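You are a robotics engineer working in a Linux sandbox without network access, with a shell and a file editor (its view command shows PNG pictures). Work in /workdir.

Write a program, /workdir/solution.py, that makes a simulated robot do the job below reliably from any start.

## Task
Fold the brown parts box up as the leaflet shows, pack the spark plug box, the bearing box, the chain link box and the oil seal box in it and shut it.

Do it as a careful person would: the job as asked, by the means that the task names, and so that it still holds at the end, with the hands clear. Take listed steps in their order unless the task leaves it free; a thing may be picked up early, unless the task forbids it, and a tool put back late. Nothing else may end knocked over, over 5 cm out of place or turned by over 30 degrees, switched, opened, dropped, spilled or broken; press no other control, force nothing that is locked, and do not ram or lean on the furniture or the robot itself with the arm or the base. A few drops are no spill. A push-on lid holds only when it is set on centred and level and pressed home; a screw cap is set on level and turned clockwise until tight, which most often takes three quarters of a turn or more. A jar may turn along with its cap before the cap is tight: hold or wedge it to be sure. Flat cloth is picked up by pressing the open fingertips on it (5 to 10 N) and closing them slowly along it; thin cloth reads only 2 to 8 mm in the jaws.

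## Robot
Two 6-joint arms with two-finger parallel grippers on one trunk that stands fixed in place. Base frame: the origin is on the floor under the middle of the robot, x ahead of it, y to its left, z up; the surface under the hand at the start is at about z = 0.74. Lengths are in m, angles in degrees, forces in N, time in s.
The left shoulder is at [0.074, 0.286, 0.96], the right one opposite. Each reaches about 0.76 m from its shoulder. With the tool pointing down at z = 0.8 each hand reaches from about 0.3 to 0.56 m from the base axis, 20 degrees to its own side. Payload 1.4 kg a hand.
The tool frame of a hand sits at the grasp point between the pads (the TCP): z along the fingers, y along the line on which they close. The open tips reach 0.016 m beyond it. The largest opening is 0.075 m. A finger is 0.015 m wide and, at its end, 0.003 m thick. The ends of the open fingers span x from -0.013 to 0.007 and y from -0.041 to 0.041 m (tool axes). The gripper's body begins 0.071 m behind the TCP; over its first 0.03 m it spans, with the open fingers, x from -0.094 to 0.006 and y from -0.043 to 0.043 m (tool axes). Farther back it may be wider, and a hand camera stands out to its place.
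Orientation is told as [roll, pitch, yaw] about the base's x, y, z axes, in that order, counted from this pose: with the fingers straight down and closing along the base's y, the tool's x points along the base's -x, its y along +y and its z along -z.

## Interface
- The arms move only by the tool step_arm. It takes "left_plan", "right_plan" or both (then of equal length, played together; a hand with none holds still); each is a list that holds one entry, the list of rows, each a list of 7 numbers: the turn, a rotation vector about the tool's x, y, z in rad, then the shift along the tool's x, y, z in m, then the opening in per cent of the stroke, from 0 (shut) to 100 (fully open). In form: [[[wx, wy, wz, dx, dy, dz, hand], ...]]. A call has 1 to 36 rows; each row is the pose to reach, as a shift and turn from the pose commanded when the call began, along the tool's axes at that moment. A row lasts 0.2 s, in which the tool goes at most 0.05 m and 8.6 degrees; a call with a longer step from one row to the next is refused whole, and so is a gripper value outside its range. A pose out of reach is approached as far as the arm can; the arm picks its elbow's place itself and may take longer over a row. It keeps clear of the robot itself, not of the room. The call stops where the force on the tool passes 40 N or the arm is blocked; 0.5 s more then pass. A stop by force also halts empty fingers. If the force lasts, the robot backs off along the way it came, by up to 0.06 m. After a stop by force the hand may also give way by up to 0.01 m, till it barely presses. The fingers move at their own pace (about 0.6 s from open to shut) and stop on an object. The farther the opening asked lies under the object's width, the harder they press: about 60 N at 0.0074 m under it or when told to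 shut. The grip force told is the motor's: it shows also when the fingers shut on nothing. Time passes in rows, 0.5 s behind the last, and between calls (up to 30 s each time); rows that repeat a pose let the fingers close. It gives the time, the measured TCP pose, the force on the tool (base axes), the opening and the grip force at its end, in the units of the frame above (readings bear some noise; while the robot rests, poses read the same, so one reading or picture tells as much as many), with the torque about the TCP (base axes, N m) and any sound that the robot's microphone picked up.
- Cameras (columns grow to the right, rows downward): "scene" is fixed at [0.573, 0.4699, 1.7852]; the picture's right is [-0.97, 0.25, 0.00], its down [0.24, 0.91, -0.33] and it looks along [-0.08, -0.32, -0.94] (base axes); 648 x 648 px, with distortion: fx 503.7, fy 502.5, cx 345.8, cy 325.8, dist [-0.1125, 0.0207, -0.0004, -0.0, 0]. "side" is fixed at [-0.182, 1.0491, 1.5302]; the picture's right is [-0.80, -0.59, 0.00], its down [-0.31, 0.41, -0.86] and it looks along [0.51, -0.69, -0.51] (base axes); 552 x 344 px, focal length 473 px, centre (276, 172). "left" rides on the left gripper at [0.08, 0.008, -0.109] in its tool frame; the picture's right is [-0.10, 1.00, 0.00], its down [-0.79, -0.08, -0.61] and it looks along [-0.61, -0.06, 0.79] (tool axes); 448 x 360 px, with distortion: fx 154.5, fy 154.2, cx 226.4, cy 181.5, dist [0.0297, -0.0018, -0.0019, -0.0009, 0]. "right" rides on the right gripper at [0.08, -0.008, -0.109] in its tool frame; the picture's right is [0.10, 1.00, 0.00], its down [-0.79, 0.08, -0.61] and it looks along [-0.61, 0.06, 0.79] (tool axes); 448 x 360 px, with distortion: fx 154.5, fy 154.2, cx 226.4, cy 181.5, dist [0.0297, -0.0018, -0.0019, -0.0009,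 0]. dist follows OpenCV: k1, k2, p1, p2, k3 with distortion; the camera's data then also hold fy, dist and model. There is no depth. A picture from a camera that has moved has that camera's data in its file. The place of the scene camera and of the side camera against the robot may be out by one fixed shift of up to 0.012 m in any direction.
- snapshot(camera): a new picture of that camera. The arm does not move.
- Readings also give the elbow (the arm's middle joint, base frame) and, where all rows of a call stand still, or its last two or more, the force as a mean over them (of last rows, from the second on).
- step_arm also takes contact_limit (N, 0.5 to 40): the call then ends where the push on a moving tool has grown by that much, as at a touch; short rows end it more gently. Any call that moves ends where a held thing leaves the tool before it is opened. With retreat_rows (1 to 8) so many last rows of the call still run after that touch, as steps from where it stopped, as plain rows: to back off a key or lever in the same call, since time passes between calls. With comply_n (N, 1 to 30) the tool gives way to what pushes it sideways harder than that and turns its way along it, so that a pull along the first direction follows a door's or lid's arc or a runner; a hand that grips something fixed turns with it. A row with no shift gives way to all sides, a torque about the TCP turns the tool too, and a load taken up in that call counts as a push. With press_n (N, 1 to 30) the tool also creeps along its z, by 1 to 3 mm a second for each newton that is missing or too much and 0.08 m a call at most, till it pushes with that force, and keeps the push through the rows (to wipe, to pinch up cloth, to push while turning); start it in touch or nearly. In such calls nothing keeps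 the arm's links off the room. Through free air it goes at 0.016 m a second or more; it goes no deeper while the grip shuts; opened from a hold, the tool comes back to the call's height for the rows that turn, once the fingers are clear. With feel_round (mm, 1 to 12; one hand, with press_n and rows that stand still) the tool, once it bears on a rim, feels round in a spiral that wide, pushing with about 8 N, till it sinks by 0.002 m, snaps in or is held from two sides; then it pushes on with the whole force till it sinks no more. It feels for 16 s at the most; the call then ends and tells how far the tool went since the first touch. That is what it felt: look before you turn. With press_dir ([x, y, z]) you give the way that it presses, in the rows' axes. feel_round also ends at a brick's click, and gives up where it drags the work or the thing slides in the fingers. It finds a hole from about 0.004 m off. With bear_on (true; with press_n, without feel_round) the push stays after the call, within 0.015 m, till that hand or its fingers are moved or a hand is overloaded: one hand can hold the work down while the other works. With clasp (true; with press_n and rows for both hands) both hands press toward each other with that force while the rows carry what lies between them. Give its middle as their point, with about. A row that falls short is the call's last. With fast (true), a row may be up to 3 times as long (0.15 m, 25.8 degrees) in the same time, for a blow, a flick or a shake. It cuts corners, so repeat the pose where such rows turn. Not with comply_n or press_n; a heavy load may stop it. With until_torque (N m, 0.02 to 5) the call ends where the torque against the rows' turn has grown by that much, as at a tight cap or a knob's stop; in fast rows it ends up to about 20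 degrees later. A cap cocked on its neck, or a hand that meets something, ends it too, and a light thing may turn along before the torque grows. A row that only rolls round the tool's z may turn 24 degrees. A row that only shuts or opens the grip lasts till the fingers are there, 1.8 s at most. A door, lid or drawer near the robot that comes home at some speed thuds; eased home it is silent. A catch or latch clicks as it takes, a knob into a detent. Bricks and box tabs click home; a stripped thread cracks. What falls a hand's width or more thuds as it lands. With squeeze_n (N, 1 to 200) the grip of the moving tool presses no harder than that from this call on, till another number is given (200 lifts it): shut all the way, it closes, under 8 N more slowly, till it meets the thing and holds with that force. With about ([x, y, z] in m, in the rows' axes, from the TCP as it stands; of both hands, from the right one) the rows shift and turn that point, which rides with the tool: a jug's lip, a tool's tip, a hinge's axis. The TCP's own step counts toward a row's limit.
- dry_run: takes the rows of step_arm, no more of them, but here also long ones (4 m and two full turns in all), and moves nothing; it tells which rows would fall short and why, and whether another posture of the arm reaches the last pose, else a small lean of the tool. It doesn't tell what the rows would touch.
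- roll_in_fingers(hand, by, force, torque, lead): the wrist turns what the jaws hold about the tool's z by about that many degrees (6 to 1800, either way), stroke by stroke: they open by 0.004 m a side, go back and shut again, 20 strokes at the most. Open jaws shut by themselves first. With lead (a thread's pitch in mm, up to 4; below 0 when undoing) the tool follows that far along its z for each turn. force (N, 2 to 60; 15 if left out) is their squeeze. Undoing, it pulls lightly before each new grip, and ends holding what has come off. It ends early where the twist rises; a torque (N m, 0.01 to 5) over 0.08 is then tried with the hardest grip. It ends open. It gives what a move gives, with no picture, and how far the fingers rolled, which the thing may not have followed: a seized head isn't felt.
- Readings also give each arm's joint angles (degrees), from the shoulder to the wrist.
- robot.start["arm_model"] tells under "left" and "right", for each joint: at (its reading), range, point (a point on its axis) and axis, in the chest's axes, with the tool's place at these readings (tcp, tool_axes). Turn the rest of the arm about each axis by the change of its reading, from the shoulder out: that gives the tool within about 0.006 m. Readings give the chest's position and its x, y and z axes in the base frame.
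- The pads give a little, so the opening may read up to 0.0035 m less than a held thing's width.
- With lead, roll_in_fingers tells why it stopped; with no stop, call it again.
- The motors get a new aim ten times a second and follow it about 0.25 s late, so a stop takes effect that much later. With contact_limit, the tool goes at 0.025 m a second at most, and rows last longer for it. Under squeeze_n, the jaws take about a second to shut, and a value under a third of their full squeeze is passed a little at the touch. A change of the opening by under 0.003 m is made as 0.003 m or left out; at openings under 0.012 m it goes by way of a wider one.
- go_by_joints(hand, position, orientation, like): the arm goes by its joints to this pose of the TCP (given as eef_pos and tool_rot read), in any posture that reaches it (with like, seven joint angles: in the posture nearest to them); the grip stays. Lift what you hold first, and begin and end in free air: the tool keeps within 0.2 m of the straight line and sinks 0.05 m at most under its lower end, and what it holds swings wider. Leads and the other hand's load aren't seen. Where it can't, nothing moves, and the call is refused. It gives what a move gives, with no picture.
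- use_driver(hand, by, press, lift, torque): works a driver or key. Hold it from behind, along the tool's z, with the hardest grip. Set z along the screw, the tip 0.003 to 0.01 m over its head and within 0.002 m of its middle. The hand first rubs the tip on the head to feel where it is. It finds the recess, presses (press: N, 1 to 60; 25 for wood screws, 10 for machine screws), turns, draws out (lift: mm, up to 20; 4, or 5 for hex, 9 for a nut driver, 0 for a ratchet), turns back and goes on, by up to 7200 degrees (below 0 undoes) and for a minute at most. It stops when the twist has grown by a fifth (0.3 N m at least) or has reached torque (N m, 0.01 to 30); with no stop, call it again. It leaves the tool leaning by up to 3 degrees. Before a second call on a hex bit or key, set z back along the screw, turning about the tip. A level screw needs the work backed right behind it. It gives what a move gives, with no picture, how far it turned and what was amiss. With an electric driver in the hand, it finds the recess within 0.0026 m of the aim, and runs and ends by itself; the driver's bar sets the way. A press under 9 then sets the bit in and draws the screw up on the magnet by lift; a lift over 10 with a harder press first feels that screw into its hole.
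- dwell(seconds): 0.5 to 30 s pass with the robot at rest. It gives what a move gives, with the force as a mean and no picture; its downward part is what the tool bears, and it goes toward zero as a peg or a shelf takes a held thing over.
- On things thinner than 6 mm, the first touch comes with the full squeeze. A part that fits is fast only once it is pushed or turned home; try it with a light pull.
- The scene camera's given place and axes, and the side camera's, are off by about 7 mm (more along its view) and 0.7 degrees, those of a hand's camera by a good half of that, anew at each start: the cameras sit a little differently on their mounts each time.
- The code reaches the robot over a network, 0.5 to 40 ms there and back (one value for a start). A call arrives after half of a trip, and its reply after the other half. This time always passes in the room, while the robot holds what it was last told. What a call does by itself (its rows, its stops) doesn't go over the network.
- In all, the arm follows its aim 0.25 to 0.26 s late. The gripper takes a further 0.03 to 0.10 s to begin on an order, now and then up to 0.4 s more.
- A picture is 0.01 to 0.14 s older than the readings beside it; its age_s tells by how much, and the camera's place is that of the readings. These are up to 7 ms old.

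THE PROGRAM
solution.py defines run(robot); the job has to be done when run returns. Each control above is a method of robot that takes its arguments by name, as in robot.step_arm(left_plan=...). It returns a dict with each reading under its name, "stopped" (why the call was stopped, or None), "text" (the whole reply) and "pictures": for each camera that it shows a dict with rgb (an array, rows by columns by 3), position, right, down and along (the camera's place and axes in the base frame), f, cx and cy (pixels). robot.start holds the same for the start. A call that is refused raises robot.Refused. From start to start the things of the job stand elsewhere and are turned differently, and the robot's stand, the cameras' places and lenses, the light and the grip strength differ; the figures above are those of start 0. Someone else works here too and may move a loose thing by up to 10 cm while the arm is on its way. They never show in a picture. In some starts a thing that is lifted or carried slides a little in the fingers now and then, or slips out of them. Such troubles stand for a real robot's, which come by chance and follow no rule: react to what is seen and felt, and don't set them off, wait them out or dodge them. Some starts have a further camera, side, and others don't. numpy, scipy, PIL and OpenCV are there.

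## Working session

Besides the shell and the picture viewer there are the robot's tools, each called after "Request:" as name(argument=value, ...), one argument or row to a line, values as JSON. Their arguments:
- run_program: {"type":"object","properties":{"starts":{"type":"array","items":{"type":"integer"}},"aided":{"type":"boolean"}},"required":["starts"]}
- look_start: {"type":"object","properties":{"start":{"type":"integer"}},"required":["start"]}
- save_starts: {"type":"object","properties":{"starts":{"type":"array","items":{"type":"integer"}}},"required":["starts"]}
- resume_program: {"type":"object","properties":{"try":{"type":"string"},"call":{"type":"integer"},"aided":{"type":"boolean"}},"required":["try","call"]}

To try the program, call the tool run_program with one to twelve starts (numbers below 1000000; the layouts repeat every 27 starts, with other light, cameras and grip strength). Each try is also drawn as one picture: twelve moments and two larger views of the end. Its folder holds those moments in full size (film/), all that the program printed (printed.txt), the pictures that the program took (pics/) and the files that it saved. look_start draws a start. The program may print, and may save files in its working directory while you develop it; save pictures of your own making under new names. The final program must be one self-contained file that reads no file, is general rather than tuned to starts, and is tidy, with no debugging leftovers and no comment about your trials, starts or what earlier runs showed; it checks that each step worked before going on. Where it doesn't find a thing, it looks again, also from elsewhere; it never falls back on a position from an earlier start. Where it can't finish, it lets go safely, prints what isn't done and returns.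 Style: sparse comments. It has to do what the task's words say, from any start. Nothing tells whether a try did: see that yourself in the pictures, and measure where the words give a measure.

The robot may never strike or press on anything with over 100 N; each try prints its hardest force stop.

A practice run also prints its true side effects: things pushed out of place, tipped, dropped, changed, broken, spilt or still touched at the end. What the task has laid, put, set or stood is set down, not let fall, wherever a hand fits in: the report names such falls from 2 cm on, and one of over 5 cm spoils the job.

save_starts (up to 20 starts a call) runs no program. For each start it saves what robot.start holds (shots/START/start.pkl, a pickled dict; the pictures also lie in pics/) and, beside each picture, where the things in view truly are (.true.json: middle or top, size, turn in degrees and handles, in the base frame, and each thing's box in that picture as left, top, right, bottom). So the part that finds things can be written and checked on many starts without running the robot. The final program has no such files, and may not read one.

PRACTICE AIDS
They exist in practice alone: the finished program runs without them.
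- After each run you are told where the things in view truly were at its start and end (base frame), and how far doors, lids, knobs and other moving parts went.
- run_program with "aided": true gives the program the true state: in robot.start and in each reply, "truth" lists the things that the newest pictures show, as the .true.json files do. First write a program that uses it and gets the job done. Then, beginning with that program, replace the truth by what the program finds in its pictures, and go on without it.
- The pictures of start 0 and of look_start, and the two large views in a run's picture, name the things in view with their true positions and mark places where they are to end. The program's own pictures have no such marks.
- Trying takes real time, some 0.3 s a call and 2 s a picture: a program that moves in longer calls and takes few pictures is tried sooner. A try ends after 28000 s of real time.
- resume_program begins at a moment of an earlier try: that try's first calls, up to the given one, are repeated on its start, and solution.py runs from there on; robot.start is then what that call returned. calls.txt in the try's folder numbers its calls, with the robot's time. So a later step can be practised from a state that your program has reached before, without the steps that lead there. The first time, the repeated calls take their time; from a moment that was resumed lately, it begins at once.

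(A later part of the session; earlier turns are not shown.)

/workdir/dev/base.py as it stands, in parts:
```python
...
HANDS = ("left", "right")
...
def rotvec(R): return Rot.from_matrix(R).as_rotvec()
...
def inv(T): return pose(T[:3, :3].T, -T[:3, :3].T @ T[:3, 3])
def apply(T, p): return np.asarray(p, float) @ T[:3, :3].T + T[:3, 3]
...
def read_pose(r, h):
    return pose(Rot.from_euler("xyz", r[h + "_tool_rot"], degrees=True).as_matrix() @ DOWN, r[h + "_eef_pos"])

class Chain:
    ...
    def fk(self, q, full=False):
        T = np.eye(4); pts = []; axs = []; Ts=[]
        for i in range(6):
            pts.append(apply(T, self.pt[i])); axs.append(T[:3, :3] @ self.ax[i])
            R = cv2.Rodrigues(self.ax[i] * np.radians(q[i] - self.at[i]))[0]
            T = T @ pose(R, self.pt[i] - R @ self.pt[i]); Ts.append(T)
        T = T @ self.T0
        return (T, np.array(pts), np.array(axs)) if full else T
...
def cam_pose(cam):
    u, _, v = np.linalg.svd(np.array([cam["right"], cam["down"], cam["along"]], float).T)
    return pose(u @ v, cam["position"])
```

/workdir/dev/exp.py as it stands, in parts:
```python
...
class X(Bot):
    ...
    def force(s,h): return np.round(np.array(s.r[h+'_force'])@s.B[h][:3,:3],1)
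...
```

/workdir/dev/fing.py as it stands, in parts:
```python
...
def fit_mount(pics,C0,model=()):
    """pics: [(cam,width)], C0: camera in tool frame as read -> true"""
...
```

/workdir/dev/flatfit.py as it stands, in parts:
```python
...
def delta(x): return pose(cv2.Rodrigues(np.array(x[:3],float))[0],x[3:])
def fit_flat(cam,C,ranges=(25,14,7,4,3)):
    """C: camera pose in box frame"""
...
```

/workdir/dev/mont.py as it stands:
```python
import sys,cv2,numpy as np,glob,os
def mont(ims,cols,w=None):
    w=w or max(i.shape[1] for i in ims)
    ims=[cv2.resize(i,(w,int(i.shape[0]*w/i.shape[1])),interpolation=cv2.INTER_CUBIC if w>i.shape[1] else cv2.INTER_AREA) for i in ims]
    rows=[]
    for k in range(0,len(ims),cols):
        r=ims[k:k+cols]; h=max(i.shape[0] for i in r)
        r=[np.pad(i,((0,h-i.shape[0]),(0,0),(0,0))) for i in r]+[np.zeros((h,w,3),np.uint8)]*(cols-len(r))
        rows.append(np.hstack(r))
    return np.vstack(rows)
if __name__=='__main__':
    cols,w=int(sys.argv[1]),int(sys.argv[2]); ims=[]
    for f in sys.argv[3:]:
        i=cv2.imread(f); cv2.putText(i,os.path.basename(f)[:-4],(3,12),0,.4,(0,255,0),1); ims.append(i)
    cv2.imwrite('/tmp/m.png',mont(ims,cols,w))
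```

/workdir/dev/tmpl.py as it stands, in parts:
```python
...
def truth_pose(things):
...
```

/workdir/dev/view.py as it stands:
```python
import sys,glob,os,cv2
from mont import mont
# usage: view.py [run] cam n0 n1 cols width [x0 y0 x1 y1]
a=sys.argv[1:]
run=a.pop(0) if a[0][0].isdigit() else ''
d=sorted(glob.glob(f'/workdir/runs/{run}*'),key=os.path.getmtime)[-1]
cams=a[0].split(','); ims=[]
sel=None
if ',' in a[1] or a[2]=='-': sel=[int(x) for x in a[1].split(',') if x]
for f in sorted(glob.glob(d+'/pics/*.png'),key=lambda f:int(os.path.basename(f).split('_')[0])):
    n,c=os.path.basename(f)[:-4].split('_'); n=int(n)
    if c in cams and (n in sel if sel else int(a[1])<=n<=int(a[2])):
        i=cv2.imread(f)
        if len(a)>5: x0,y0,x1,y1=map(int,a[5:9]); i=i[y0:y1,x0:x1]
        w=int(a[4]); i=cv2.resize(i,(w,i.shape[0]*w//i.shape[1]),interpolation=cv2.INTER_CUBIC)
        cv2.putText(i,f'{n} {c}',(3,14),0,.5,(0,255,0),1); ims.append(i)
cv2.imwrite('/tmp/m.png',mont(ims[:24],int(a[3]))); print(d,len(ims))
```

```bash
cd /workdir/dev; cat > cal0.py <<'E'
import pickle,sys
from fing import *
from tmpl import truth_pose
out={}
for s in (0,19,23):
    L=pickle.load(open(f'../runs/014_start{s}/log.pkl','rb')); B=truth_pose(L['start']['truth'])
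    for h in HANDS:
        M0=inv(read_pose(L['start'],h))@cam_pose(L['start']['pictures'][h]); D=[]
        pics=[e for e in L['log'] if e['kind']=='pic' and e['cam']==h]
        for e in pics:
            C0=inv(B)@cam_pose(e['pic']); C,n,m=fit_flat(e['pic'],C0,(20,14,7,4,3))
            D.append(dict(q=np.array(e['r'][h+'_joint angles'])[[0,1,3,4,5,6]],T=read_pose(e['r'],h),C=C,n=n,m=m,C0=C0,w=e['r'][h+'_width'],F=e['r'][h+'_force'],tq=e['r'][h+'_wrist_torque']))
        Ms=[fit_mount([(e['pic'],e['r'][h+'_width'])],M0)[1] for e in pics]
        print(s,h,[d['n'] for d in D]); 
        for w in (.075,.037,0):
            k=[abs(d['w']-w)<.005 for d in D]; print('  ',w,np.median(np.array(Ms)[k],0)*1000,np.array(Ms)[k].std(0)*1000)
        out[s,h]=dict(D=D,M0=M0,B=B,start={k:v for k,v in L['start'].items() if k!='pictures'},M=fit_mount([(e['pic'],e['r'][h+'_width']) for e in pics],M0)[0])
pickle.dump(out,open('cal0.pkl','wb'))
E
python cal0.py
cat > cal1.py <<'E'
import pickle,sys
from fing import *
O=pickle.load(open('cal0.pkl','rb'))
def grav(ch,q):
    T,P,A=ch.fk(q,True); tau=np.zeros(6)
    ms=[(1,1.0,(P[1]+P[2])/2),(2,1.0,(P[2]+P[3])/2),(3,.4,P[4]),(5,.9,apply(T,(-0.01,0,-.11)))]
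    for i,m,c in ms:
        for j in range(i+1): tau[j]+=A[j]@np.cross(c-P[j],(0,0,-9.81*m))
    return tau
for (s,h),o in O.items():
    ch=Chain(o['start'],h); D=[d for d in o['D'] if d['n']>110]; G=[grav(ch,d['q']) for d in D]
    for name,mask in (('none',[]),('off',[0]),('off+comp',[0,1]),('off+comp+back',[0,1,2]),('off+scale',[0,3]),('all',[0,1,2,3])):
        def f(x):
            M=o['M0']@delta(x[:6]); B=o['B']@delta(np.r_[0,0,x[6:9],0]); R=[]
            p=x[9:].reshape(4,6)*np.isin(range(4),mask)[:,None]
            for d,g in zip(D,G):
                dq=p[0]+p[1]*g/[5,5,5,1,1,1]+p[2]*np.tanh(g/.05)+p[3]*(d['q']-[0,45,90,45,90,0])/60
                T=d['T']@inv(ch.fk(d['q']))@ch.fk(d['q']+dq)
                E=inv(T)@B@d['C']@inv(M); R.append(np.r_[rotvec(E[:3,:3])*100,apply(E,(0,0,.016))*1000-(0,0,16)])
            return np.r_[np.ravel(R),x[:6]*100,x[6:9]*1000,x[9:]*.2]
        r=least_squares(f,np.zeros(33),loss='soft_l1'); R=r.fun[:len(D)*6].reshape(-1,6)
        print(s,h,name,len(D),'rms',np.sqrt((R**2).mean(0)).round(1))
        if name in('off+comp','all'): print('    M',(r.x[:6]*1000).round(1),'fing',(np.r_[rotvec((inv(o['M0'])@o['M'])[:3,:3]),(inv(o['M0'])@o['M'])[:3,3]]*1000).round(1),[r.x[9:].reshape(4,6)[k].round(2) for k in mask])
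E
python cal1.py
```

```text
0 left [174, 138, 198, 169, 219, 229, 168, 183, 148, 151, 175, 170, 150, 112, 143, 204, 144, 162, 184, 173, 181, 202, 216, 160, 156, 211, 129, 160]
   0.075 [ 0.1915  0.8623  1.2209  0.1618 -3.2161  8.9593] [0.2259 0.3922 0.4823 0.0463 0.0797 0.1018]
   0.037 [ 1.6146  0.3139  0.4902  0.0889 -3.2891 12.6469] [0.6181 0.1571 0.3126 0.0476 0.1193 0.2425]
   0 [nan nan nan nan nan nan] [nan nan nan nan nan nan]
0 right [148, 167, 169, 160, 136, 156, 200, 106, 169, 176, 179, 111, 64, 141, 194, 157, 137, 229, 144, 146, 232, 142, 157, 160, 160, 161, 152, 199]
   0.075 [ 0.2681  0.3948  0.9506 -1.524  -0.5108  7.3109] [0.4278 0.4238 0.9834 0.5586 0.317  2.096 ]
   0.037 [ 0.9584  1.2145  2.6251 -1.5543 -0.5098  9.6438] [0.4595 0.2914 0.6065 0.0324 0.1063 0.3209]
   0 [nan nan nan nan nan nan] [nan nan nan nan nan nan]
19 left [182, 130, 203, 165, 230, 230, 147, 210, 161, 167, 175, 160, 177, 197, 177, 176, 130, 155, 201, 207, 177, 114, 184, 175, 207, 213, 175, 153]
   0.075 [-0.4967  0.3711 -0.5576  1.1743  0.5641  0.5704] [0.3639 0.5165 0.7727 0.0539 0.0966 0.1042]
   0.037 [-0.1039 -0.1607 -0.6235  1.1244  0.5323  3.0601] [0.4093 0.2035 0.4001 0.0676 0.1334 0.6105]
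   0 [nan nan nan nan nan nan] [nan nan nan nan nan nan]
19 right [156, 106, 161, 160, 204, 189, 117, 155, 211, 217, 195, 133, 171, 201, 129, 200, 175, 112, 138, 124, 149, 193, 163, 150, 250, 164, 250, 164]
   0.075 [ -0.0779   0.2784   0.6976   1.1654  -1.7407 -12.7086] [ 5.2925  0.3974 16.9152  0.2763  1.531   0.1341]
   0.037 [ 1.2291  0.8213  1.4469  1.2607 -1.6646 -9.6139] [0.3928 0.1502 0.2327 0.0598 0.0835 0.4664]
   0 [nan nan nan nan nan nan] [nan nan nan nan nan nan]
23 left [195, 133, 206, 171, 233, 246, 154, 203, 33, 69, 176, 162, 169, 207, 171, 67, 148, 168, 199, 212, 149, 106, 186, 132, 176, 172, 219, 183]
   0.075 [ 1.0603  2.1271  3.9228  4.2838  3.0559 -4.3448] [0.4888 0.8324 1.2043 0.1121 0.142  0.156 ]
   0.037 [ 1.8361  1.2364  1.2289  4.0186  2.9323 -1.8949] [0.502  0.1557 0.3003 0.0627 0.0821 0.3105]
   0 [nan nan nan nan nan nan] [nan nan nan nan nan nan]
23 right [149, 165, 171, 187, 191, 150, 187, 199, 156, 161, 206, 102, 193, 71, 208, 158, 143, 240, 162, 163, 249, 148, 161, 175, 190, 219, 205, 173]
   0.075 [ 1.6581  0.3414  1.3097  2.7172 -2.2066  6.8483] [0.8171 0.5162 1.3448 1.3188 0.5389 5.476 ]
   0.037 [ 4.5343  0.7444  0.8827  2.7514 -1.8446  8.3602] [1.3657 0.4257 0.6226 0.0541 0.2162 0.551 ]
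   0 [nan nan nan nan nan nan] [nan nan nan nan nan nan]
0 left none 28 rms [1.6 1.2 1.5 2.3 2.4 2.7]
0 left off 28 rms [0.6 0.9 0.5 1.2 1.2 2. ]
0 left off+comp 28 rms [0.6 0.9 0.4 1.1 0.9 1.8]
    M [-3.6 -0.4 -0.6  0.7 -1.8  9. ] fing [ 2.6  7.  -1.7 -0.8 -2.7  8.8] [array([-0.26, -1.19, -0.02,  1.07,  0.  ,  0.18]), array([-0.  ,  0.56,  0.95,  0.31,  0.55, -1.63])]
0 left off+comp+back 28 rms [0.6 0.9 0.4 1.1 0.9 1.8]
0 left off+scale 28 rms [0.6 0.9 0.6 1.  1.  1.9]
0 left all 28 rms [0.5 0.8 0.5 1.  0.9 1.6]
    M [-4.8  1.1  0.9  0.6 -0.9  8.9] fing [ 2.6  7.  -1.7 -0.8 -2.7  8.8] [array([ 0.23, -1.45, -1.16,  1.58, -0.06,  0.17]), array([-0.  ,  2.  ,  1.67, -1.59,  0.05,  0.29]), array([-0.  , -1.45, -1.16, -0.08, -0.06, -0.55]), array([-1.17, -2.96, -0.34, -2.32, -0.42, -0.05])]
0 right none 26 rms [4.2 2.  2.2 2.4 4.1 4.1]
0 right off 26 rms [0.8 0.6 0.4 1.2 1.9 1.4]
0 right off+comp 26 rms [0.9 0.4 0.4 1.2 1.6 1.3]
    M [ 1.6  6.6  4.8 -2.   0.9  7.4] fing [ 3.   1.   2.4 -1.6  0.   7.2] [array([ 0.16,  1.59, -2.86,  3.77,  0.53,  0.41]), array([-0.  , -0.2 ,  1.38,  0.46,  0.52,  0.15])]
0 right off+comp+back 26 rms [0.9 0.4 0.4 1.1 1.6 1.3]
0 right off+scale 26 rms [0.8 0.4 0.4 1.2 1.8 1.3]
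0 right all 26 rms [0.9 0.4 0.4 1.1 1.6 1.2]
    M [ 0.6  7.6  5.7 -2.1  0.6  7.6] fing [ 3.   1.   2.4 -1.6  0.   7.2] [array([ 0.35,  0.17, -1.95,  4.37,  0.55,  0.3 ]), array([-0.  ,  0.85,  1.29,  0.52, -0.38,  0.45]), array([ 0.  ,  0.17, -1.95,  0.15,  0.22, -0.17]), array([-0.55, -0.39,  1.08,  0.88, -0.37, -0.13])]
19 left none 28 rms [2.9 1.9 1.6 1.7 2.2 3.5]
19 left off 28 rms [0.7 1.  0.5 1.4 1.8 2.2]
19 left off+comp 28 rms [0.8 1.1 0.5 1.3 1.5 1.9]
    M [-7.8  0.4 -0.3  1.   2.4 -0.8] fing [-0.5  6.2 -3.6  0.2  0.8  0.3] [array([ 0.29, -2.31,  1.19, -2.77,  1.16,  1.72]), array([-0.  ,  0.74,  0.5 ,  0.17,  0.37, -1.13])]
19 left off+comp+back 28 rms [0.8 1.1 0.5 1.3 1.5 1.9]
19 left off+scale 28 rms [0.8 1.  0.5 1.3 1.6 2.2]
19 left all 28 rms [0.7 1.  0.5 1.4 1.5 1.7]
    M [-8.1 -0.  -0.6  1.   2.4  0.3] fing [-0.5  6.2 -3.6  0.2  0.8  0.3] [array([ 0.28, -3.18,  1.18, -2.88,  1.26,  1.74]), array([ 0.  ,  2.75, -0.52, -0.47, -0.78, -0.94]), array([-0.  , -3.18,  1.18, -0.07,  0.17, -0.08]), array([-0.02, -3.07, -0.69, -1.44, -0.5 , -0.02])]
19 right none 27 rms [6.7 2.6 3.9 5.  5.4 6.3]
19 right off 27 rms [0.7 0.5 0.4 3.4 1.9 1.9]
19 right off+comp 27 rms [1.  0.5 0.4 3.2 1.6 1.6]
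    M [ -3.6   5.6   5.9   1.    2.6 -16. ] fing [  1.5  -1.3   3.1   1.5  -1.3 -12.9] [array([-0.16, -2.56,  1.33, -6.1 ,  0.22,  1.78]), array([-0.  ,  0.81,  0.51, -0.14,  1.11,  0.25])]
19 right off+comp+back 27 rms [1.  0.5 0.4 3.2 1.6 1.6]
19 right off+scale 27 rms [1.  0.5 0.5 3.3 1.6 1.5]
19 right all 27 rms [0.8 0.5 0.5 3.  1.9 1.5]
    M [ -3.9   4.5   5.7   1.3   2.3 -14.8] fing [  1.5  -1.3   3.1   1.5  -1.3 -12.9] [array([-0.34, -1.65,  0.78, -6.19,  0.22,  1.83]), array([-0.  ,  0.89,  1.19, -1.67,  0.59,  0.74]), array([-0.  , -1.65,  0.78, -0.05,  0.13,  0.02]), array([ 0.47, -0.27, -0.56, -2.  , -0.04,  0.03])]
23 left none 24 rms [4.9 3.3 3.5 2.9 4.3 5.8]
23 left off 24 rms [0.7 0.9 0.5 1.9 1.4 2.4]
23 left off+comp 24 rms [0.8 1.1 0.5 1.2 1.2 1.9]
    M [ 2.1  3.4  2.4  4.2  6.5 -7.3] fing [ 4.8 14.7  0.6  2.3  3.7 -4.7] [array([ 0.76, -3.52,  2.46, -5.36,  0.76,  0.14]), array([-0.  ,  1.07, -0.04,  0.04,  0.6 , -1.33])]
23 left off+comp+back 24 rms [0.7 1.1 0.5 1.3 1.2 1.9]
23 left off+scale 24 rms [0.7 1.  0.5 1.1 1.2 2.1]
23 left all 24 rms [0.7 0.9 0.4 1.1 1.1 1.8]
    M [-5.2  3.3  2.1  4.4  6.5 -5.1] fing [ 4.8 14.7  0.6  2.3  3.7 -4.7] [array([ 0.47, -2.23,  1.57, -5.5 ,  0.9 ,  0.02]), array([ 0.  ,  0.92,  1.12, -2.62, -2.06,  0.23]), array([ 0.  , -2.23,  1.57,  0.17, -0.07,  0.12]), array([ 0.59, -0.88, -1.54, -3.38, -1.63,  0.15])]
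23 right none 26 rms [1.1 2.1 0.8 1.2 1.5 1.5]
23 right off 26 rms [0.4 0.6 0.4 0.9 1.3 1. ]
23 right off+comp 26 rms [0.5 0.6 0.4 0.9 1.2 1. ]
    M [ 5.2  2.8  0.8  2.7 -0.5  5.9] fing [ 7.9 -0.   3.7  2.9 -1.3  6.7] [array([ 0.47,  0.07, -1.06,  0.87,  1.23, -3.72]), array([-0.  ,  0.17,  0.43,  0.52,  0.52, -0.08])]
23 right off+comp+back 26 rms [0.4 0.5 0.4 0.9 1.2 1. ]
23 right off+scale 26 rms [0.4 0.6 0.4 0.9 1.3 1. ]
23 right all 26 rms [0.4 0.5 0.4 0.9 1.2 0.9]
    M [ 2.7  1.9  0.5  2.6 -0.4  6.5] fing [ 7.9 -0.   3.7  2.9 -1.3  6.7] [array([ 0.73, -0.23, -1.27,  1.45,  1.22, -3.75]), array([ 0.  ,  0.63,  1.45, -0.53, -0.09,  2.06]), array([ 0.  , -0.23, -1.27,  0.15, -0.07, -0.27]), array([-0.4 , -0.31,  0.45, -0.56, -0.69,  0.06])]
numpy/_core/fromnumeric.py:3860: RuntimeWarning: Mean of empty slice.
  return _methods._mean(a, axis=axis, dtype=dtype,
numpy/_core/_methods.py:136: RuntimeWarning: invalid value encountered in divide
  ret = um.true_divide(
numpy/_core/_methods.py:222: RuntimeWarning: Degrees of freedom <= 0 for slice
  ret = _var(a, axis=axis, dtype=dtype, out=out, ddof=ddof,
numpy/_core/_methods.py:180: RuntimeWarning: invalid value encountered in divide
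  arrmean = um.true_divide(arrmean, div, out=arrmean,
numpy/_core/_methods.py:211: RuntimeWarning: invalid value encountered in divide
  ret = um.true_divide(
```

```bash
cd /workdir/dev; python view.py 011 left,side 20,44,50,66,76,81,83 - 3 660; ls ../runs/011_start0/pics | tr '\n' ' '
```

```text
/workdir/runs/011_start0 1
000_left.json 000_left.png 000_right.json 000_right.png 000_scene.json 000_scene.png 000_side.json 000_side.png 005_left.json 005_left.png 006_right.json 006_right.png 009_right.json 009_right.png 014_scene.json 014_scene.png 016_left.json 016_left.png 019_left.json 019_left.png 020_scene.json 020_scene.png 022_left.json 022_left.png 023_scene.json 023_scene.png 025_left.json 025_left.png 026_scene.json 026_scene.png 028_left.json 028_left.png 029_scene.json 029_scene.png 031_left.json 031_left.png 032_scene.json 032_scene.png 034_left.json 034_left.png 035_scene.json 035_scene.png 037_left.json 037_left.png 038_scene.json 038_scene.png 040_left.json 040_left.png 041_scene.json 041_scene.png 043_left.json 043_left.png 044_scene.json 044_scene.png 046_left.json 046_left.png 047_scene.json 047_scene.png 049_left.json 049_left.png 050_scene.json 050_scene.png 052_left.json 052_left.png 053_scene.json 053_scene.png 055_scene.json 055_scene.png 057_left.json 057_left.png 058_scene.json 058_scene.png 060_scene.json 060_scene.png 062_left.json 062_left.png 063_scene.json 063_scene.png 065_scene.json 065_scene.png 067_left.json 067_left.png 068_scene.json 068_scene.png 070_scene.json 070_scene.png 072_left.json 072_left.png 073_scene.json 073_scene.png 075_scene.json 075_scene.png 077_left.json 077_left.png 078_scene.json 078_scene.png 080_scene.json 080_scene.png 083_left.json 083_left.png 084_scene.json 084_scene.png 085_side.json 085_side.png 
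```

View /tmp/m.png

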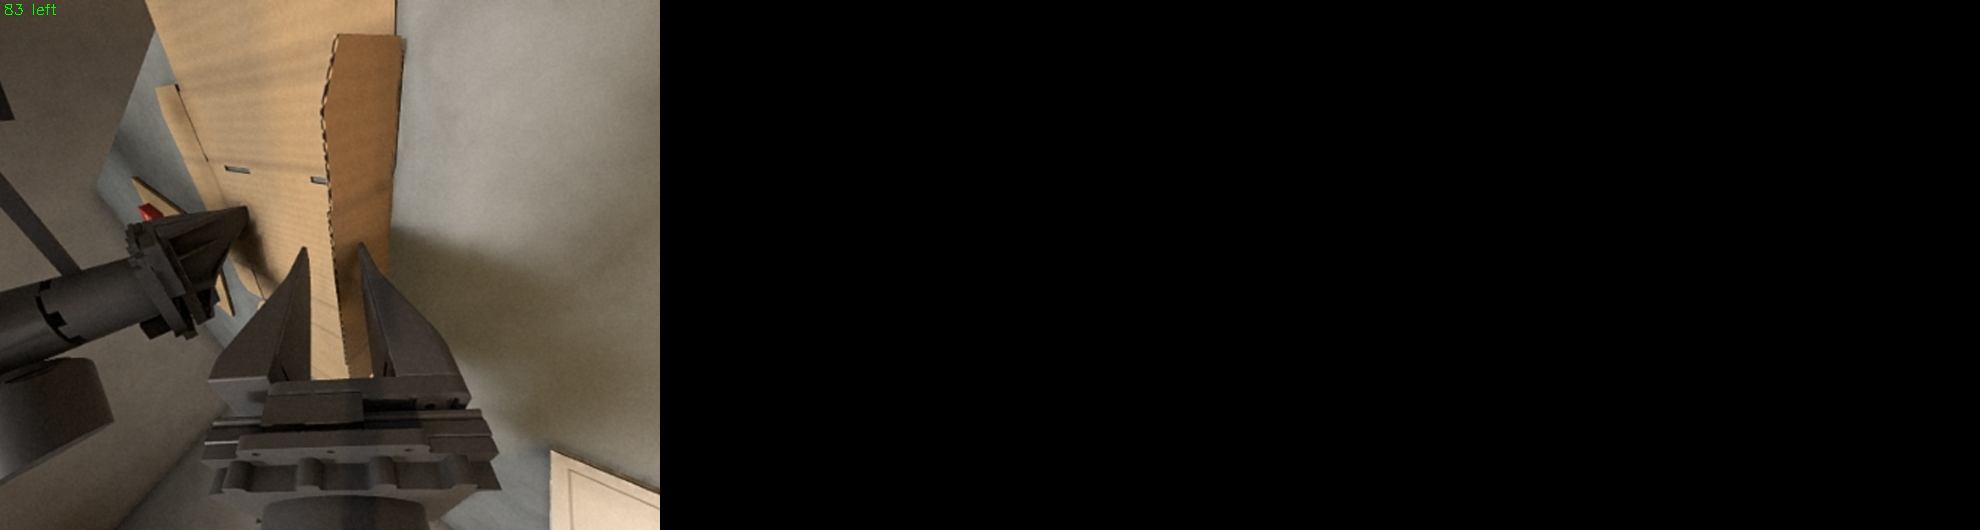

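```bash
cd /workdir/dev; python - <<'E'
import cv2,numpy as np
d='../runs/011_start0/pics/'
a=[cv2.resize(cv2.imread(d+f),(672,540),interpolation=cv2.INTER_CUBIC) for f in('034_left.png','046_left.png')]
b=[cv2.resize(cv2.imread(d+'084_scene.png')[130:400,190:526],(672,540),interpolation=cv2.INTER_CUBIC),cv2.resize(cv2.imread(d+'085_side.png')[30:270,190:490],(672,540),interpolation=cv2.INTER_CUBIC)]
cv2.imwrite('/tmp/m.png',np.vstack([np.hstack(a),np.hstack(b)]))
E
```

```text
(no output)
```

View /tmp/m.png

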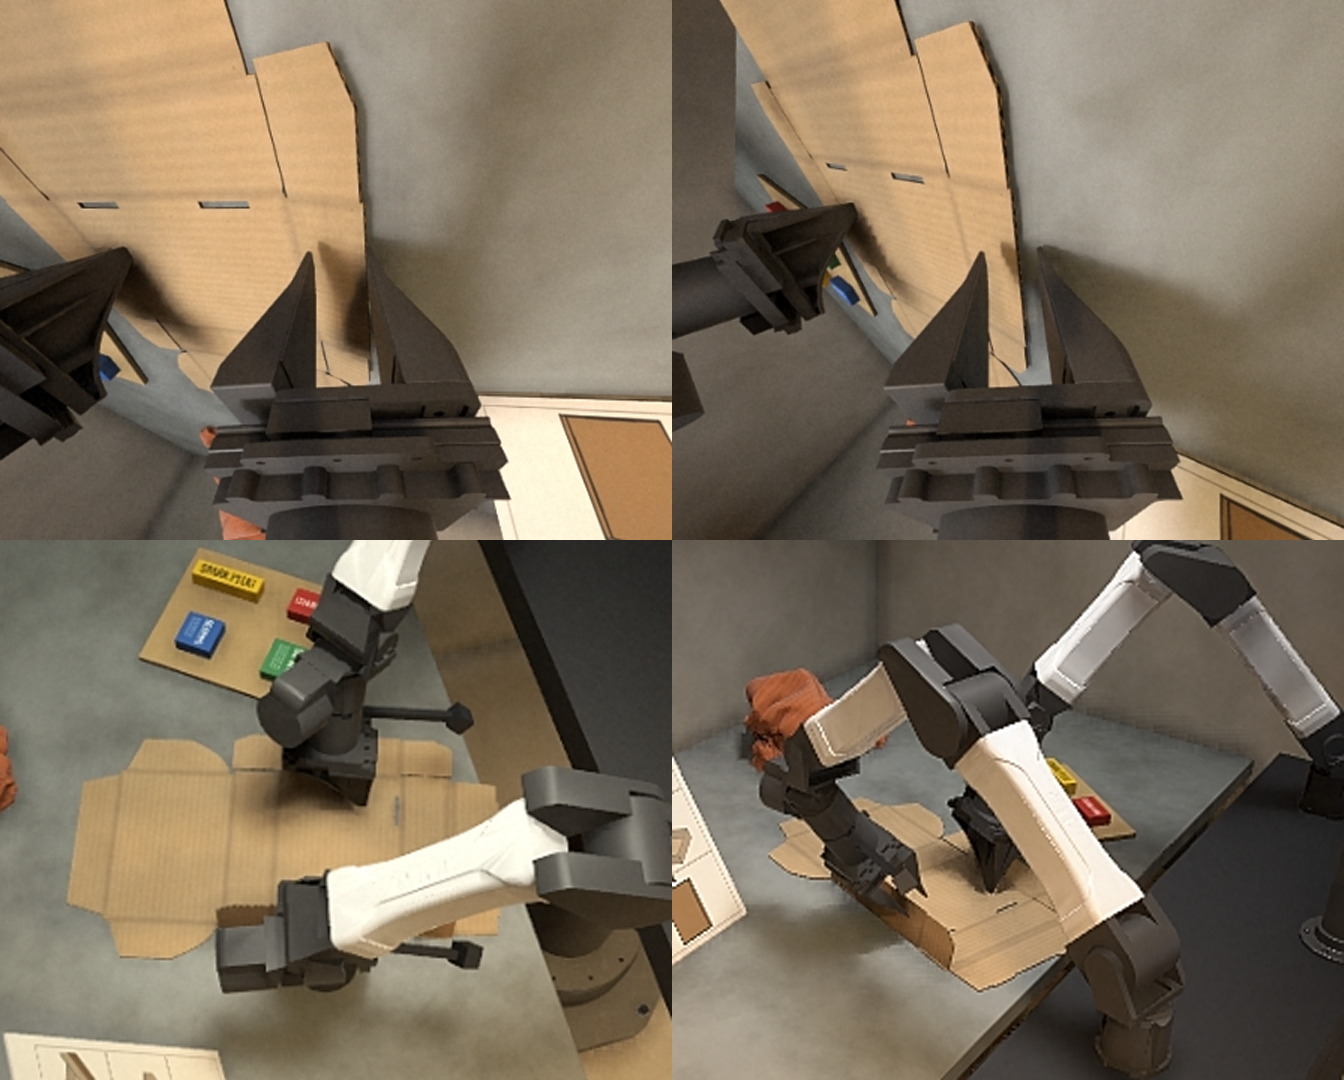

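```bash
mkdir -p /workdir/src; cd /workdir/src; cat > a_geom.py <<'E'
"""Folds the parts box, packs the four small boxes into it and shuts it.

Lengths are in mm, angles in degrees, forces in N. The box frame has its origin on the table
under the middle of the bottom panel, x toward the right side, y toward the lid and z up.
"""
import heapq
import itertools

import cv2
import numpy as np
from scipy.ndimage import map_coordinates
from scipy.optimize import least_squares
from scipy.spatial.transform import Rotation

LEFT, RIGHT = -1, 1
TABLE = 740.0
DOWN = np.diag([-1.0, 1.0, -1.0])
X, Y, Z = np.eye(3)


class Failed(Exception):
    pass


def vec(*a):
    return np.array(a, float)


def norm(v):
    return np.linalg.norm(v, axis=-1)


def unit(v):
    v = np.asarray(v, float)
    return v / (norm(v)[..., None] + 1e-12)


def cross(a, b):
    return a[..., [1, 2, 0]] * b[..., [2, 0, 1]] - a[..., [2, 0, 1]] * b[..., [1, 2, 0]]


def sin(deg):
    return np.sin(np.radians(deg))


def cos(deg):
    return np.cos(np.radians(deg))


def wrap(deg, period=360):
    return (deg + period / 2) % period - period / 2


def rot(axis, deg=1.0):
    return cv2.Rodrigues(np.asarray(axis, float) * np.radians(deg))[0]


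def rotvec(R):
    return np.degrees(Rotation.from_matrix(R).as_rotvec())


def pose(R=None, p=(0, 0, 0)):
    T = np.eye(4)
    if R is not None:
        T[:3, :3] = R
    T[:3, 3] = p
    return T


def flat_pose(x, y, yaw, z=TABLE):
    return pose(rot(Z, yaw), (x, y, z))


def yaw_of(T):
    return np.degrees(np.arctan2(T[1, 0], T[0, 0]))


def inv(T):
    return pose(T[:3, :3].T, -T[:3, :3].T @ T[:3, 3])


def apply(T, p):
    return np.asarray(p, float) @ T[:3, :3].T + T[:3, 3]


def turn_about(axis, point, deg):
    R = rot(axis, deg)
    return pose(R, point - R @ point)


def nudge(x):
    return pose(rot(x[:3]), x[3:6])


def blend(A, B, t):
    R = A[:3, :3] @ rot(rotvec(A[:3, :3].T @ B[:3, :3]), t)
    return pose(R, A[:3, 3] + t * (B[:3, 3] - A[:3, 3]))


def nearest_rotation(M):
    u, _, v = np.linalg.svd(np.array(M, float))
    return u @ v


def facing(fingers, camera):
    """Tool axes with the fingers along one direction and the camera's side toward the other."""
    z = unit(fingers)
    x = unit(camera - np.dot(camera, z) * z)
    return np.array([x, cross(z, x), z]).T
E
cat > b_card.py <<'E'
from a_geom import *  # build: drop

THICK = 3.0
MID = THICK / 2


def mirrored(half):
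    return half + [(-x, y) for x, y in half[::-1]]


def blank():
    """Per panel: parent, a point of its hinge, the way it lies from there, and its flat outline."""
    panels = {
        "bottom": (None, (0, 0), (0, 0), mirrored([(96.5, -71.6), (96.5, 71.6)])),
        "front": ("bottom", (0, -71.6), (0, -1), mirrored([(96, -122.7), (96, -71.6)])),
        "top": ("front", (0, -122.7), (0, -1), mirrored([(92, -129.4), (92, -122.7)])),
        "inner": ("top", (0, -129.4), (0, -1), mirrored([(90, -180), (92, -129.4)])),
        "back": ("bottom", (0, 71.6), (0, 1), mirrored([(96, 71.6), (96, 122.7)])),
        "lid": ("back", (0, 122.7), (0, 1), mirrored([(92.5, 122.7), (92.5, 255.1)])),
        "flap": ("lid", (0, 255.1), (0, 1), mirrored([(87, 255.1), (77, 301)])),
    }
    sided = {
        "side": ("bottom", (96.5, 0), (1, 0), [(96.5, -68.2), (148, -68.2), (148, 68.2), (96.5, 68.2)]),
        "front ear": ("side", (122, -68.2), (0, -1), [(100, -129), (135, -129), (145, -112), (145, -68.2), (100, -68.2)]),
        "back ear": ("side", (122, 68.2), (0, 1), [(100, 68.2), (146, 68.2), (146, 110), (136, 127.5), (100, 127.5)]),
        "wing": ("lid", (92.5, 190), (1, 0), [(92.5, 127), (106, 134), (121, 152), (135, 177), (135, 234), (92.5, 250)]),
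    }
    for s in (LEFT, RIGHT):
        for name, (parent, at, way, outline) in sided.items():
            panels[name, s] = ((parent, s) if parent in sided else parent, (s * at[0], at[1]),
                               (s * way[0], way[1]), [(s * x, y) for x, y in outline[::s]])
    return panels


PANELS = blank()
HINGES = [name for name in PANELS if name != "bottom"]


def hinge(name):
    _, at, way, _ = PANELS[name]
    return cross(vec(*way, 0), Z), vec(*at, MID)


def fold(angles):
    """Where each panel lies in the box frame, as a motion from its place in the flat blank."""
    T = {"bottom": np.eye(4)}
    for name in HINGES:
        T[name] = T[PANELS[name][0]] @ turn_about(*hinge(name), angles.get(name, 0.0))
    return T


def on_card(angles, name, x, y, off=0.0):
    """A point of a panel, given in the flat blank, so far off its outer face."""
    return apply(fold(angles)[name], (x, y, -off))
E
cat > c_arm.py <<'E'
from b_card import *  # build: drop

JOINTS = [0, 1, 3, 4, 5, 6]
STIFFNESS = vec(350, 350, 300, 50, 20, 15) * 1000 * np.pi / 180
FRICTION = vec(0.08, 0.27, 0.12, 0.6, 0.6, 0.6)
STROKE = 75.0
TIP = vec(2, 0, 16)


class Arm:
    def __init__(self, start, side):
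        self.side = side
        self.name = "left" if side == LEFT else "right"
        model = start["arm_model"][self.name]
        chest = 1000 * vec(*start["chest position"])
        self.at = np.array(model["at"])[JOINTS]
        self.low, self.high = np.array(model["range"])[JOINTS].T + [[4], [-4]]
        self.high[2] = 160
        self.points = 1000 * np.array(model["point"])[JOINTS] + chest
        self.axes = unit(np.array(model["axis"])[JOINTS])
        self.tool = pose(nearest_rotation(model["tool_axes"]).T, 1000 * vec(*model["tcp"]) + chest)
        self.offset = np.zeros(6)
        self.q = np.array(start[self.name + "_joint angles"])[JOINTS]
        self.read(start)
        self.aim = self.q.copy()
        self.goal = self.q.copy()
        self.drag = np.zeros(6)
        self.opening = self.width

    def read(self, reply):
        n = self.name
        R = Rotation.from_euler("xyz", reply[n + "_tool_rot"], degrees=True).as_matrix() @ DOWN
        self.reading = pose(R, 1000 * vec(*reply[n + "_eef_pos"]))
        self.q = np.array(reply[n + "_joint angles"])[JOINTS]
        self.width = 1000 * reply[n + "_width"]
        self.force = vec(*reply[n + "_force"])
        self.torque = 1000 * vec(*reply[n + "_wrist_torque"])

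    def chain(self, q):
        T, points, axes = np.eye(4), [], []
        for p, a, d in zip(self.points, self.axes, q - self.at):
            points.append(apply(T, p))
            axes.append(T[:3, :3] @ a)
            T = T @ turn_about(a, p, d)
        return T @ self.tool, np.array(points), np.array(axes)

    def fk(self, q):
        return self.chain(q)[0]

    def jacobian(self, q, tip):
        T, points, axes = self.chain(q)
        return T, np.radians(cross(axes, apply(T, tip) - points)).T, axes.T

    @property
    def now(self):
        return self.fk(self.q + self.offset)

    def tip(self, tip=TIP):
        return apply(self.now, tip)

    def solve(self, point, R, tip=TIP, q=None):
        """Motor angles that bring the tip to the point; the tool leans off R where the joints need it."""
        q = np.clip(self.goal if q is None else q, self.low, self.high)
        for _ in range(60):
            T, Jp, Jr = self.jacobian(q + self.offset, tip)
            miss = point - apply(T, tip)
            J = np.vstack([Jp, 0.15 * Jr])
            e = np.r_[miss, 0.15 * rotvec(R @ T[:3, :3].T)]
            free = np.ones(6, bool)
            for _ in range(3):
                A = J * free
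                step = np.linalg.solve(A.T @ A + 0.004 * np.eye(6), A.T @ e)
                stuck = free & (((q >= self.high) & (step > 0)) | ((q <= self.low) & (step < 0)))
                if not stuck.any():
                    break
                free &= ~stuck
            size = np.abs(step).max()
            q = np.clip(q + step * min(1, 15 / (size + 1e-9)), self.low, self.high)
            if size < 0.02:
                break
        T = self.fk(q + self.offset)
        return q, norm(point - apply(T, tip)), norm(rotvec(R @ T[:3, :3].T))

    def spring(self, q, force, tip):
        """How far the joints' aim has to lie beyond q for the tip to push with that force."""
        return np.degrees(self.jacobian(q, tip)[1].T @ force) / STIFFNESS
E
cd ../dev; cat > cal2.py <<'E'
import pickle,sys
from fing import *
O=pickle.load(open('cal0.pkl','rb')); out={}
for (s,h),o in O.items():
    ch=Chain(o['start'],h); D=[d for d in o['D'] if d['n']>110]
    def f(x):
        M=o['M']@delta(x[:6]); B=o['B']; R=[]
        for d in D:
            T=ch.fk(d['q']+x[6:])
            E=inv(T)@B@d['C']@inv(M); R.append(np.r_[rotvec(E[:3,:3])*100,apply(E,(0,0,.016))*1000-(0,0,16)])
        return np.r_[np.ravel(R),x[:3]*300,x[3:6]*3000,x[6:]*.2]
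    r=least_squares(f,np.zeros(12),loss='soft_l1'); R=r.fun[:len(D)*6].reshape(-1,6)
    print(s,h,np.sqrt((R**2).mean(0)).round(1),(r.x[:6]*1000).round(1),r.x[6:].round(2)); out[s,h]=r.x[6:]
pickle.dump(out,open('offs.pkl','wb'))
E
python cal2.py; cd ../src; python - <<'E'
import pickle,time
from c_arm import *
np.set_printoptions(precision=1,suppress=True,linewidth=200)
d=pickle.load(open('../shots/0/start.pkl','rb'))
A={s:Arm(d,s) for s in (LEFT,RIGHT)}
a=A[LEFT]; print(a.fk(a.q)-a.reading)
# orientation miss for the left hand at table level
for name,z,c in (('vertical',(0,0,-1),-X),('lean out 35',(0,-.57,-.82),-X),('lean in 35',(0,.57,-.82),-X),('hand toward robot 30',(.5,0,-.87),-X),('hand away 25',(-.42,0,-.9),-X),('cam left',(0,0,-1),Y),('cam right',(0,0,-1),-Y)):
    print(name)
    for x in (560,500,440,380,320,260,200):
        row=[]
        for y in (400,300,200,100,0,-100,-200):
            q,m,r=a.solve(vec(x,y,760),facing(z,c),q=vec(30,40,90,60,90,0)); row.append('  --' if m>2 else f'{r:4.0f}')
        print(x,''.join(row))
E
```

```text
0 left [0.5 0.9 0.6 2.  2.2 2. ] [-8.  -1.  -2.3  0.1  0.6  0.1] [-0.49  1.12 -1.49  1.9  -0.1  -0.37]
0 right [1.1 0.7 0.5 2.7 2.4 2.2] [-4.4  5.5  2.4  0.   0.2  0.3] [-0.94  2.31 -3.42  4.58  0.31 -0.55]
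19 left [0.9 1.2 0.6 1.7 2.5 3. ] [-9.4 -1.5 -3.   0.1  1.7 -1.2] [ 0.93 -1.67  2.69 -3.22  1.46  1.87]
19 right [1.4 1.2 0.6 4.8 4.7 2.4] [-11.6  -0.    2.7  -0.1   6.5  -4.9] [ 1.5  -2.54  5.01 -7.98  0.64  2.79]
23 left [1.1 1.3 0.5 3.1 3.3 3.5] [ -7.6   2.5 -11.7   0.8   3.8  -5. ] [ 1.46 -2.67  4.61 -6.39  1.03 -0.35]
23 right [0.4 0.6 0.4 1.1 1.6 1. ] [-4.   2.  -0.3  0.1  0.5 -0.3] [ 0.47  0.65 -1.18  1.38  1.31 -3.87]
[[-0.  -0.  -0.  -0.1]
 [-0.   0.  -0.   0.3]
 [ 0.  -0.  -0.   0.1]
 [ 0.   0.   0.   0. ]]
vertical
560    5   3   5  11  20  32  --
500    0   0   0   0   8  21  37
440    0   0   0   0   0  11  27
380    0   0   0   0   0   2  19
320    0   0   0   0   0   0  12
260    0   0   0   0   0   0   5
200    0   0   0   0   0   0   0
lean out 35
560   14   6   2   2   6  14  27
500    3   0   0   0   0   2  14
440    0   0   0   0   0   0   3
380    0   0   0   0   0   0   0
320    0   0   0   0   0   0   0
260    0   0   0   0   0   0   0
200    0   0   0   0   0   0   0
lean in 35
560    2   6  14  25  38  53  --
500    0   0   3  15  29  45  --
440    0   0   0   6  20  37  55
380    0   0   0   0  13  29  48
320    0   0   0   0   7  23  42
260    0   0   0   0   3  18  37
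200    0   0   0   0   0  15  33
hand toward robot 30
560    0   0   0   0   0   9  27
500    0   0   0   0   0   0  17
440    0   0   0   0   0   0   9
380    0   0   0   0   0   0   3
320    0   0   0   0   0   0   0
260    3  11   3   0   0   0   0
200   11  24  11   0   0   0   0
hand away 25
560   29  28  29  34  41  52  --
500   16  15  16  21  30  40  54
440    5   4   5  10  18  29  43
380    0   0   0   0   7  19  34
320    0   0   0   0   0   9  25
260    0   0   0   0   0   1  17
200    0   0   0   0   0   0   9
cam left
560    0   0   0   5  16  30  --
500    0   0   0   0   6  21  38
440    0   0   0   0   0  12  29
380    0   0   0   0   0   4  22
320    0   0   0   0   0   0  16
260    0   0   0   0   0   0  11
200    2   3   0   0   0   0   7
cam right
560    0   0   0   0   7  22  41
500    0   0   0   0   5  17  33
440    0   0   0   0   9  17  30
380    0   0   0   1  13  21  30
320    0   0   0   5  17  26  33
260    0   0   0  10  23  31  37
200    0   3   2  17  29  37  43
```

```bash
cd /workdir; head -3 runs/013_start0/calls.txt; tail -2 runs/013_start0/calls.txt; wc -l runs/013_start0/calls.txt; cd dev; sed -i 's/x\[:3\]\*300,x\[3:6\]\*3000/x[:3]*100,x[3:6]*200/' cal2.py; python cal2.py; python - <<'E'
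import pickle,numpy as np
from base import *
L=pickle.load(open('../runs/011_start0/log.pkl','rb'))
e=[e for e in L['log'] if e['kind']=='move'][3]; print(e['r']['text']); print(e['r'].keys())
e=[e for e in L['log'] if e['kind']=='pic'][-1]; 
for t in e['truth']: print(t['name'],end='; ')
print([t for t in e['truth'] if t['name']=='brown parts box'])
E
```

```text
1 1.3 s go_by_joints
2 2.3 s go_by_joints
3 3.3 s step_arm
118 206.3 s dwell
119 206.3 s snapshot
119 runs/013_start0/calls.txt
0 left [0.5 0.9 0.6 2.1 2.2 2. ] [-7.1 -3.5 -2.2  0.6  1.1  0.1] [-0.46  1.12 -1.45  1.88 -0.03 -0.24]
0 right [1.  0.7 0.5 2.6 2.4 2.1] [-3.8  6.1  5.6  0.1  0.3  0.9] [-0.92  2.2  -3.32  4.58  0.4  -0.66]
19 left [0.9 1.2 0.6 1.7 2.4 2.6] [-8.2 -4.  -3.7  0.6  2.9 -3.5] [ 0.97 -1.24  2.5  -3.41  1.54  1.96]
19 right [1.4 1.3 0.7 4.9 4.5 2.2] [-9.7  0.4  3.5 -0.8  8.5 -6.9] [ 1.55 -2.11  4.93 -8.39  0.57  2.82]
23 left [1.2 1.3 0.5 3.2 3.1 3.2] [-5.8 -7.  -7.2  2.9  5.9 -7. ] [ 1.59 -2.29  4.42 -6.53  1.24  0.32]
23 right [0.4 0.6 0.4 1.  1.6 1. ] [-3.3  1.6  0.3  0.2  1.4 -1.4] [ 0.48  0.87 -1.28  1.25  1.31 -3.91]
clock: 6.4
left_eef_pos: [0.4468, 0.1947, 0.8296]
left_tool_rot: [-11.6, 0.2, -17.3]
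left_force: [2.3, 0.3, 2.5]
left_wrist_torque: [0.04, 0.04, 0.01]
left_width: 0.0304
left_finger_force: 0.0
left_joint angles: [11.2, 45.9, 0.0, 75.8, 59.8, 78.5, -6.2]
left_elbow: [0.2659, 0.2589, 1.144]
right_eef_pos: [0.3918, -0.0033, 0.7678]
right_tool_rot: [20.8, -7.1, -19.0]
right_force: [6.3, 4.5, -3.0]
right_wrist_torque: [-0.09, -0.01, 0.06]
right_width: 0.0
right_finger_force: 45.6
right_joint angles: [34.8, 40.4, 0.0, 104.0, 14.7, 83.3, 53.8]
right_elbow: [0.217, -0.1909, 1.161]
right joints allow a turn about the tool's z of: [60.0, -180.0]
chest position: [-0.0, 0.0001, 0.9598]
chest axes: [[1.0, 0.0, 0.0], [0.0, 1.0, 0.0], [0.0, 0.0, 1.0]]
dict_keys(['stopped', 'text', 'clock', 'left_eef_pos', 'left_tool_rot', 'left_force', 'left_wrist_torque', 'left_width', 'left_finger_force', 'left_joint angles', 'left_elbow', 'right_eef_pos', 'right_tool_rot', 'right_force', 'right_wrist_torque', 'right_width', 'right_finger_force', 'right_joint angles', 'right_elbow', "right joints allow a turn about the tool's z of", 'chest position', 'chest axes', 'truth'])
brown parts box; spark plug box; brown parts box inside; bearing box; chain link box; oil seal box; brown parts box left side; brown parts box left front ear; brown parts box right side; brown parts box right front ear; brown parts box front wall; brown parts box wall top; brown parts box right back ear; brown parts box left back ear; brown parts box back wall; brown parts box inner wall; [{'name': 'brown parts box', 'centre': [0.434, 0.035, 0.741], 'size': [0.193, 0.143, 0.003], 'yaw': -108.0, 'tilt': 0, 'foot_top_z': [0.74, 0.743]}]
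```

```bash
cd /workdir/dev; cat > cal3.py <<'E'
import pickle,sys
from fing import *
np.set_printoptions(precision=1)
O=pickle.load(open('cal0.pkl','rb')); out={}
def fk(ch,q,E):
    T=np.eye(4)
    for i in range(6):
        R=cv2.Rodrigues(ch.ax[i]*np.radians(q[i]-ch.at[i]))[0]
        T=T@pose(None,E[i])@pose(R,ch.pt[i]-R@ch.pt[i])
    return T@ch.T0
for (s,h),o in O.items():
    ch=Chain(o['start'],h); D=[d for d in o['D'] if d['n']>110]
    for mode in (0,1):
        def f(x):
            M=o['M']@delta(x[:6]); c=ch.pt[0]; B=pose(None,c)@delta(x[12:18])@pose(None,-c); R=[]
            for d in D:
                T=B@fk(ch,d['q']+x[6:12],x[18:].reshape(6,3)*mode)
                E=inv(T)@o['B']@d['C']@inv(M); R.append(np.r_[rotvec(E[:3,:3])*100,apply(E,(0,0,.016))*1000-(0,0,16)])
            return np.r_[np.ravel(R),x[:3]*100,x[3:6]*500,x[6:12]*.2,x[12:15]*50,x[15:18]*100,x[18:]*200]
        r=least_squares(f,np.zeros(36),loss='soft_l1',max_nfev=25); R=r.fun[:len(D)*6].reshape(-1,6)
        print(s,h,np.sqrt((R**2).mean(0)),'M',(r.x[:6]*1000),'q',r.x[6:12],'base',r.x[12:18]*1000)
        if mode: print('     ',*(r.x[18:].reshape(6,3)*1000))
E
python cal3.py
```

```text
0 left [0.6 0.8 0.5 0.9 1.  1.7] M [-9.4 -4.2 -8.3  1.   1.1 -0.5] q [-0.2  0.4  0.6  0.9 -0.3 -0.1] base [10.4 -6.5  0.2  6.8 -2.3  2.9]
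0 left [0.5 0.7 0.6 0.9 0.8 1.4] M [-6.8 -4.1 -7.8  1.   1.4  0.2] q [-0.3  0.4 -0.1  0.7 -0.2 -0.2] base [13.5  3.6  0.3  8.9 -2.9  1.1]
      [ 1.8 -0.7  0.3] [-0.8  0.3  0.3] [-0.4 -0.2 -0.6] [-2.7  2.1  0.3] [-1.6  1.   1.4] [-1.4  1.2  1.7]
0 right [0.8 0.5 0.4 1.2 1.8 1.4] M [-3.9  4.7  5.5 -0.4  1.6 -0.7] q [ 0.3  0.8 -1.4  4.1  0.6  0.3] base [-1.3  3.3  0.3 11.7 -3.3 -1.5]
0 right [0.7 0.5 0.5 1.2 1.1 1.2] M [-2.3  4.1  8.5 -1.1  1.3  0.4] q [ 0.2  0.5 -1.5  3.7  1.   0. ] base [-3.4 16.   0.2 13.2 -4.2 -2.5]
      [ 2.2 -1.  -0.6] [ 0.7  0.9 -0.6] [ 0.2  0.8 -2. ] [-2.1  0.5  0.9] [-1.   0.6  5.6] [-1.3  2.3  0.3]
19 left [0.7 0.7 0.6 1.1 1.5 1.6] M [-8.6 -2.6 -6.5  0.7  1.1 -0.5] q [ 0.1 -0.3  1.4 -3.5  0.7  1.4] base [16.8 -4.6 -0.1 -8.4 -1.8  6.8]
19 left [0.6 0.6 0.6 1.2 1.2 1.3] M [-4.9 -3.1 -6.2  0.6  1.4  0.2] q [ 0.  -0.1  0.6 -3.6  0.8  1.4] base [19.9  4.6 -0.  -4.4 -2.4  3.6]
      [-1.  -0.6  0.9] [ 0.3 -0.5  0.9] [-0.2  0.1 -0.1] [-2.5  2.3 -0.6] [-1.7  1.6  2.1] [-2.3  1.1  1.6]
19 right [0.8 0.4 0.4 3.2 1.8 1.7] M [-8.7  4.9  4.8 -0.2  2.8 -2.2] q [-0.2  0.4  0.6 -6.8  0.1  1.7] base [ -7.1  -0.6  -0.2 -22.    0.2   8. ]
19 right [0.8 0.3 0.4 3.1 1.5 1.4] M [-7.8 -1.6 14.3  0.9  1.7  0.3] q [-0.1 -1.8 -2.2 -2.6  0.1  0.8] base [-13.5  12.7  -6.3 -13.6   0.8  -1.1]
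      [-2.3  0.2 -0.2] [ 0.6  0.1 -0.2] [ 4.  -2.8  2.2] [ -3.4   8.3 -13.8] [-0.3  1.3  0.7] [-0.7  1.   4.1]
23 left [0.7 0.8 0.5 1.3 1.2 1.8] M [-5.4 -4.  -7.2  0.9  1.8 -1. ] q [ 0.5 -0.4  2.3 -6.5  0.3 -0.4] base [ 11.6  -2.7  -0.4 -15.   -1.6   9.5]
23 left [0.5 0.7 0.6 1.1 1.  1.5] M [-3.2 -4.2 -6.5  0.8  1.4 -0. ] q [ 0.4 -0.5  1.4 -6.2  0.4 -0.4] base [14.   5.1 -0.4 -9.4 -2.1  4.9]
      [-1.8 -0.5  1.1] [-0.5  0.1  1.1] [ 0.  -0.5  2. ] [-2.9  2.4 -1.4] [-1.8  1.4 -1.7] [-1.2  2.   3.8]
23 right [0.5 0.4 0.4 0.6 1.3 1.1] M [-5.2  1.2  1.1 -0.2  1.6 -2. ] q [ 0.5  0.5 -0.1  0.5  0.9 -3.7] base [-9.9 -3.   0.4  3.1  2.3  2.7]
23 right [0.5 0.4 0.4 0.6 1.1 0.9] M [-4.2  1.7  2.7 -0.6  0.5 -0.1] q [ 0.3  0.  -0.5  0.9  1.3 -4. ] base [-9.4  4.9  0.3  4.7  0.8 -1.7]
      [ 1.1  0.2 -0.4] [-0.2  1.1 -0.4] [0.6 0.3 1.2] [-0.7  1.6  0.5] [0.1 0.8 1.6] [1.1 1.8 2.2]
```

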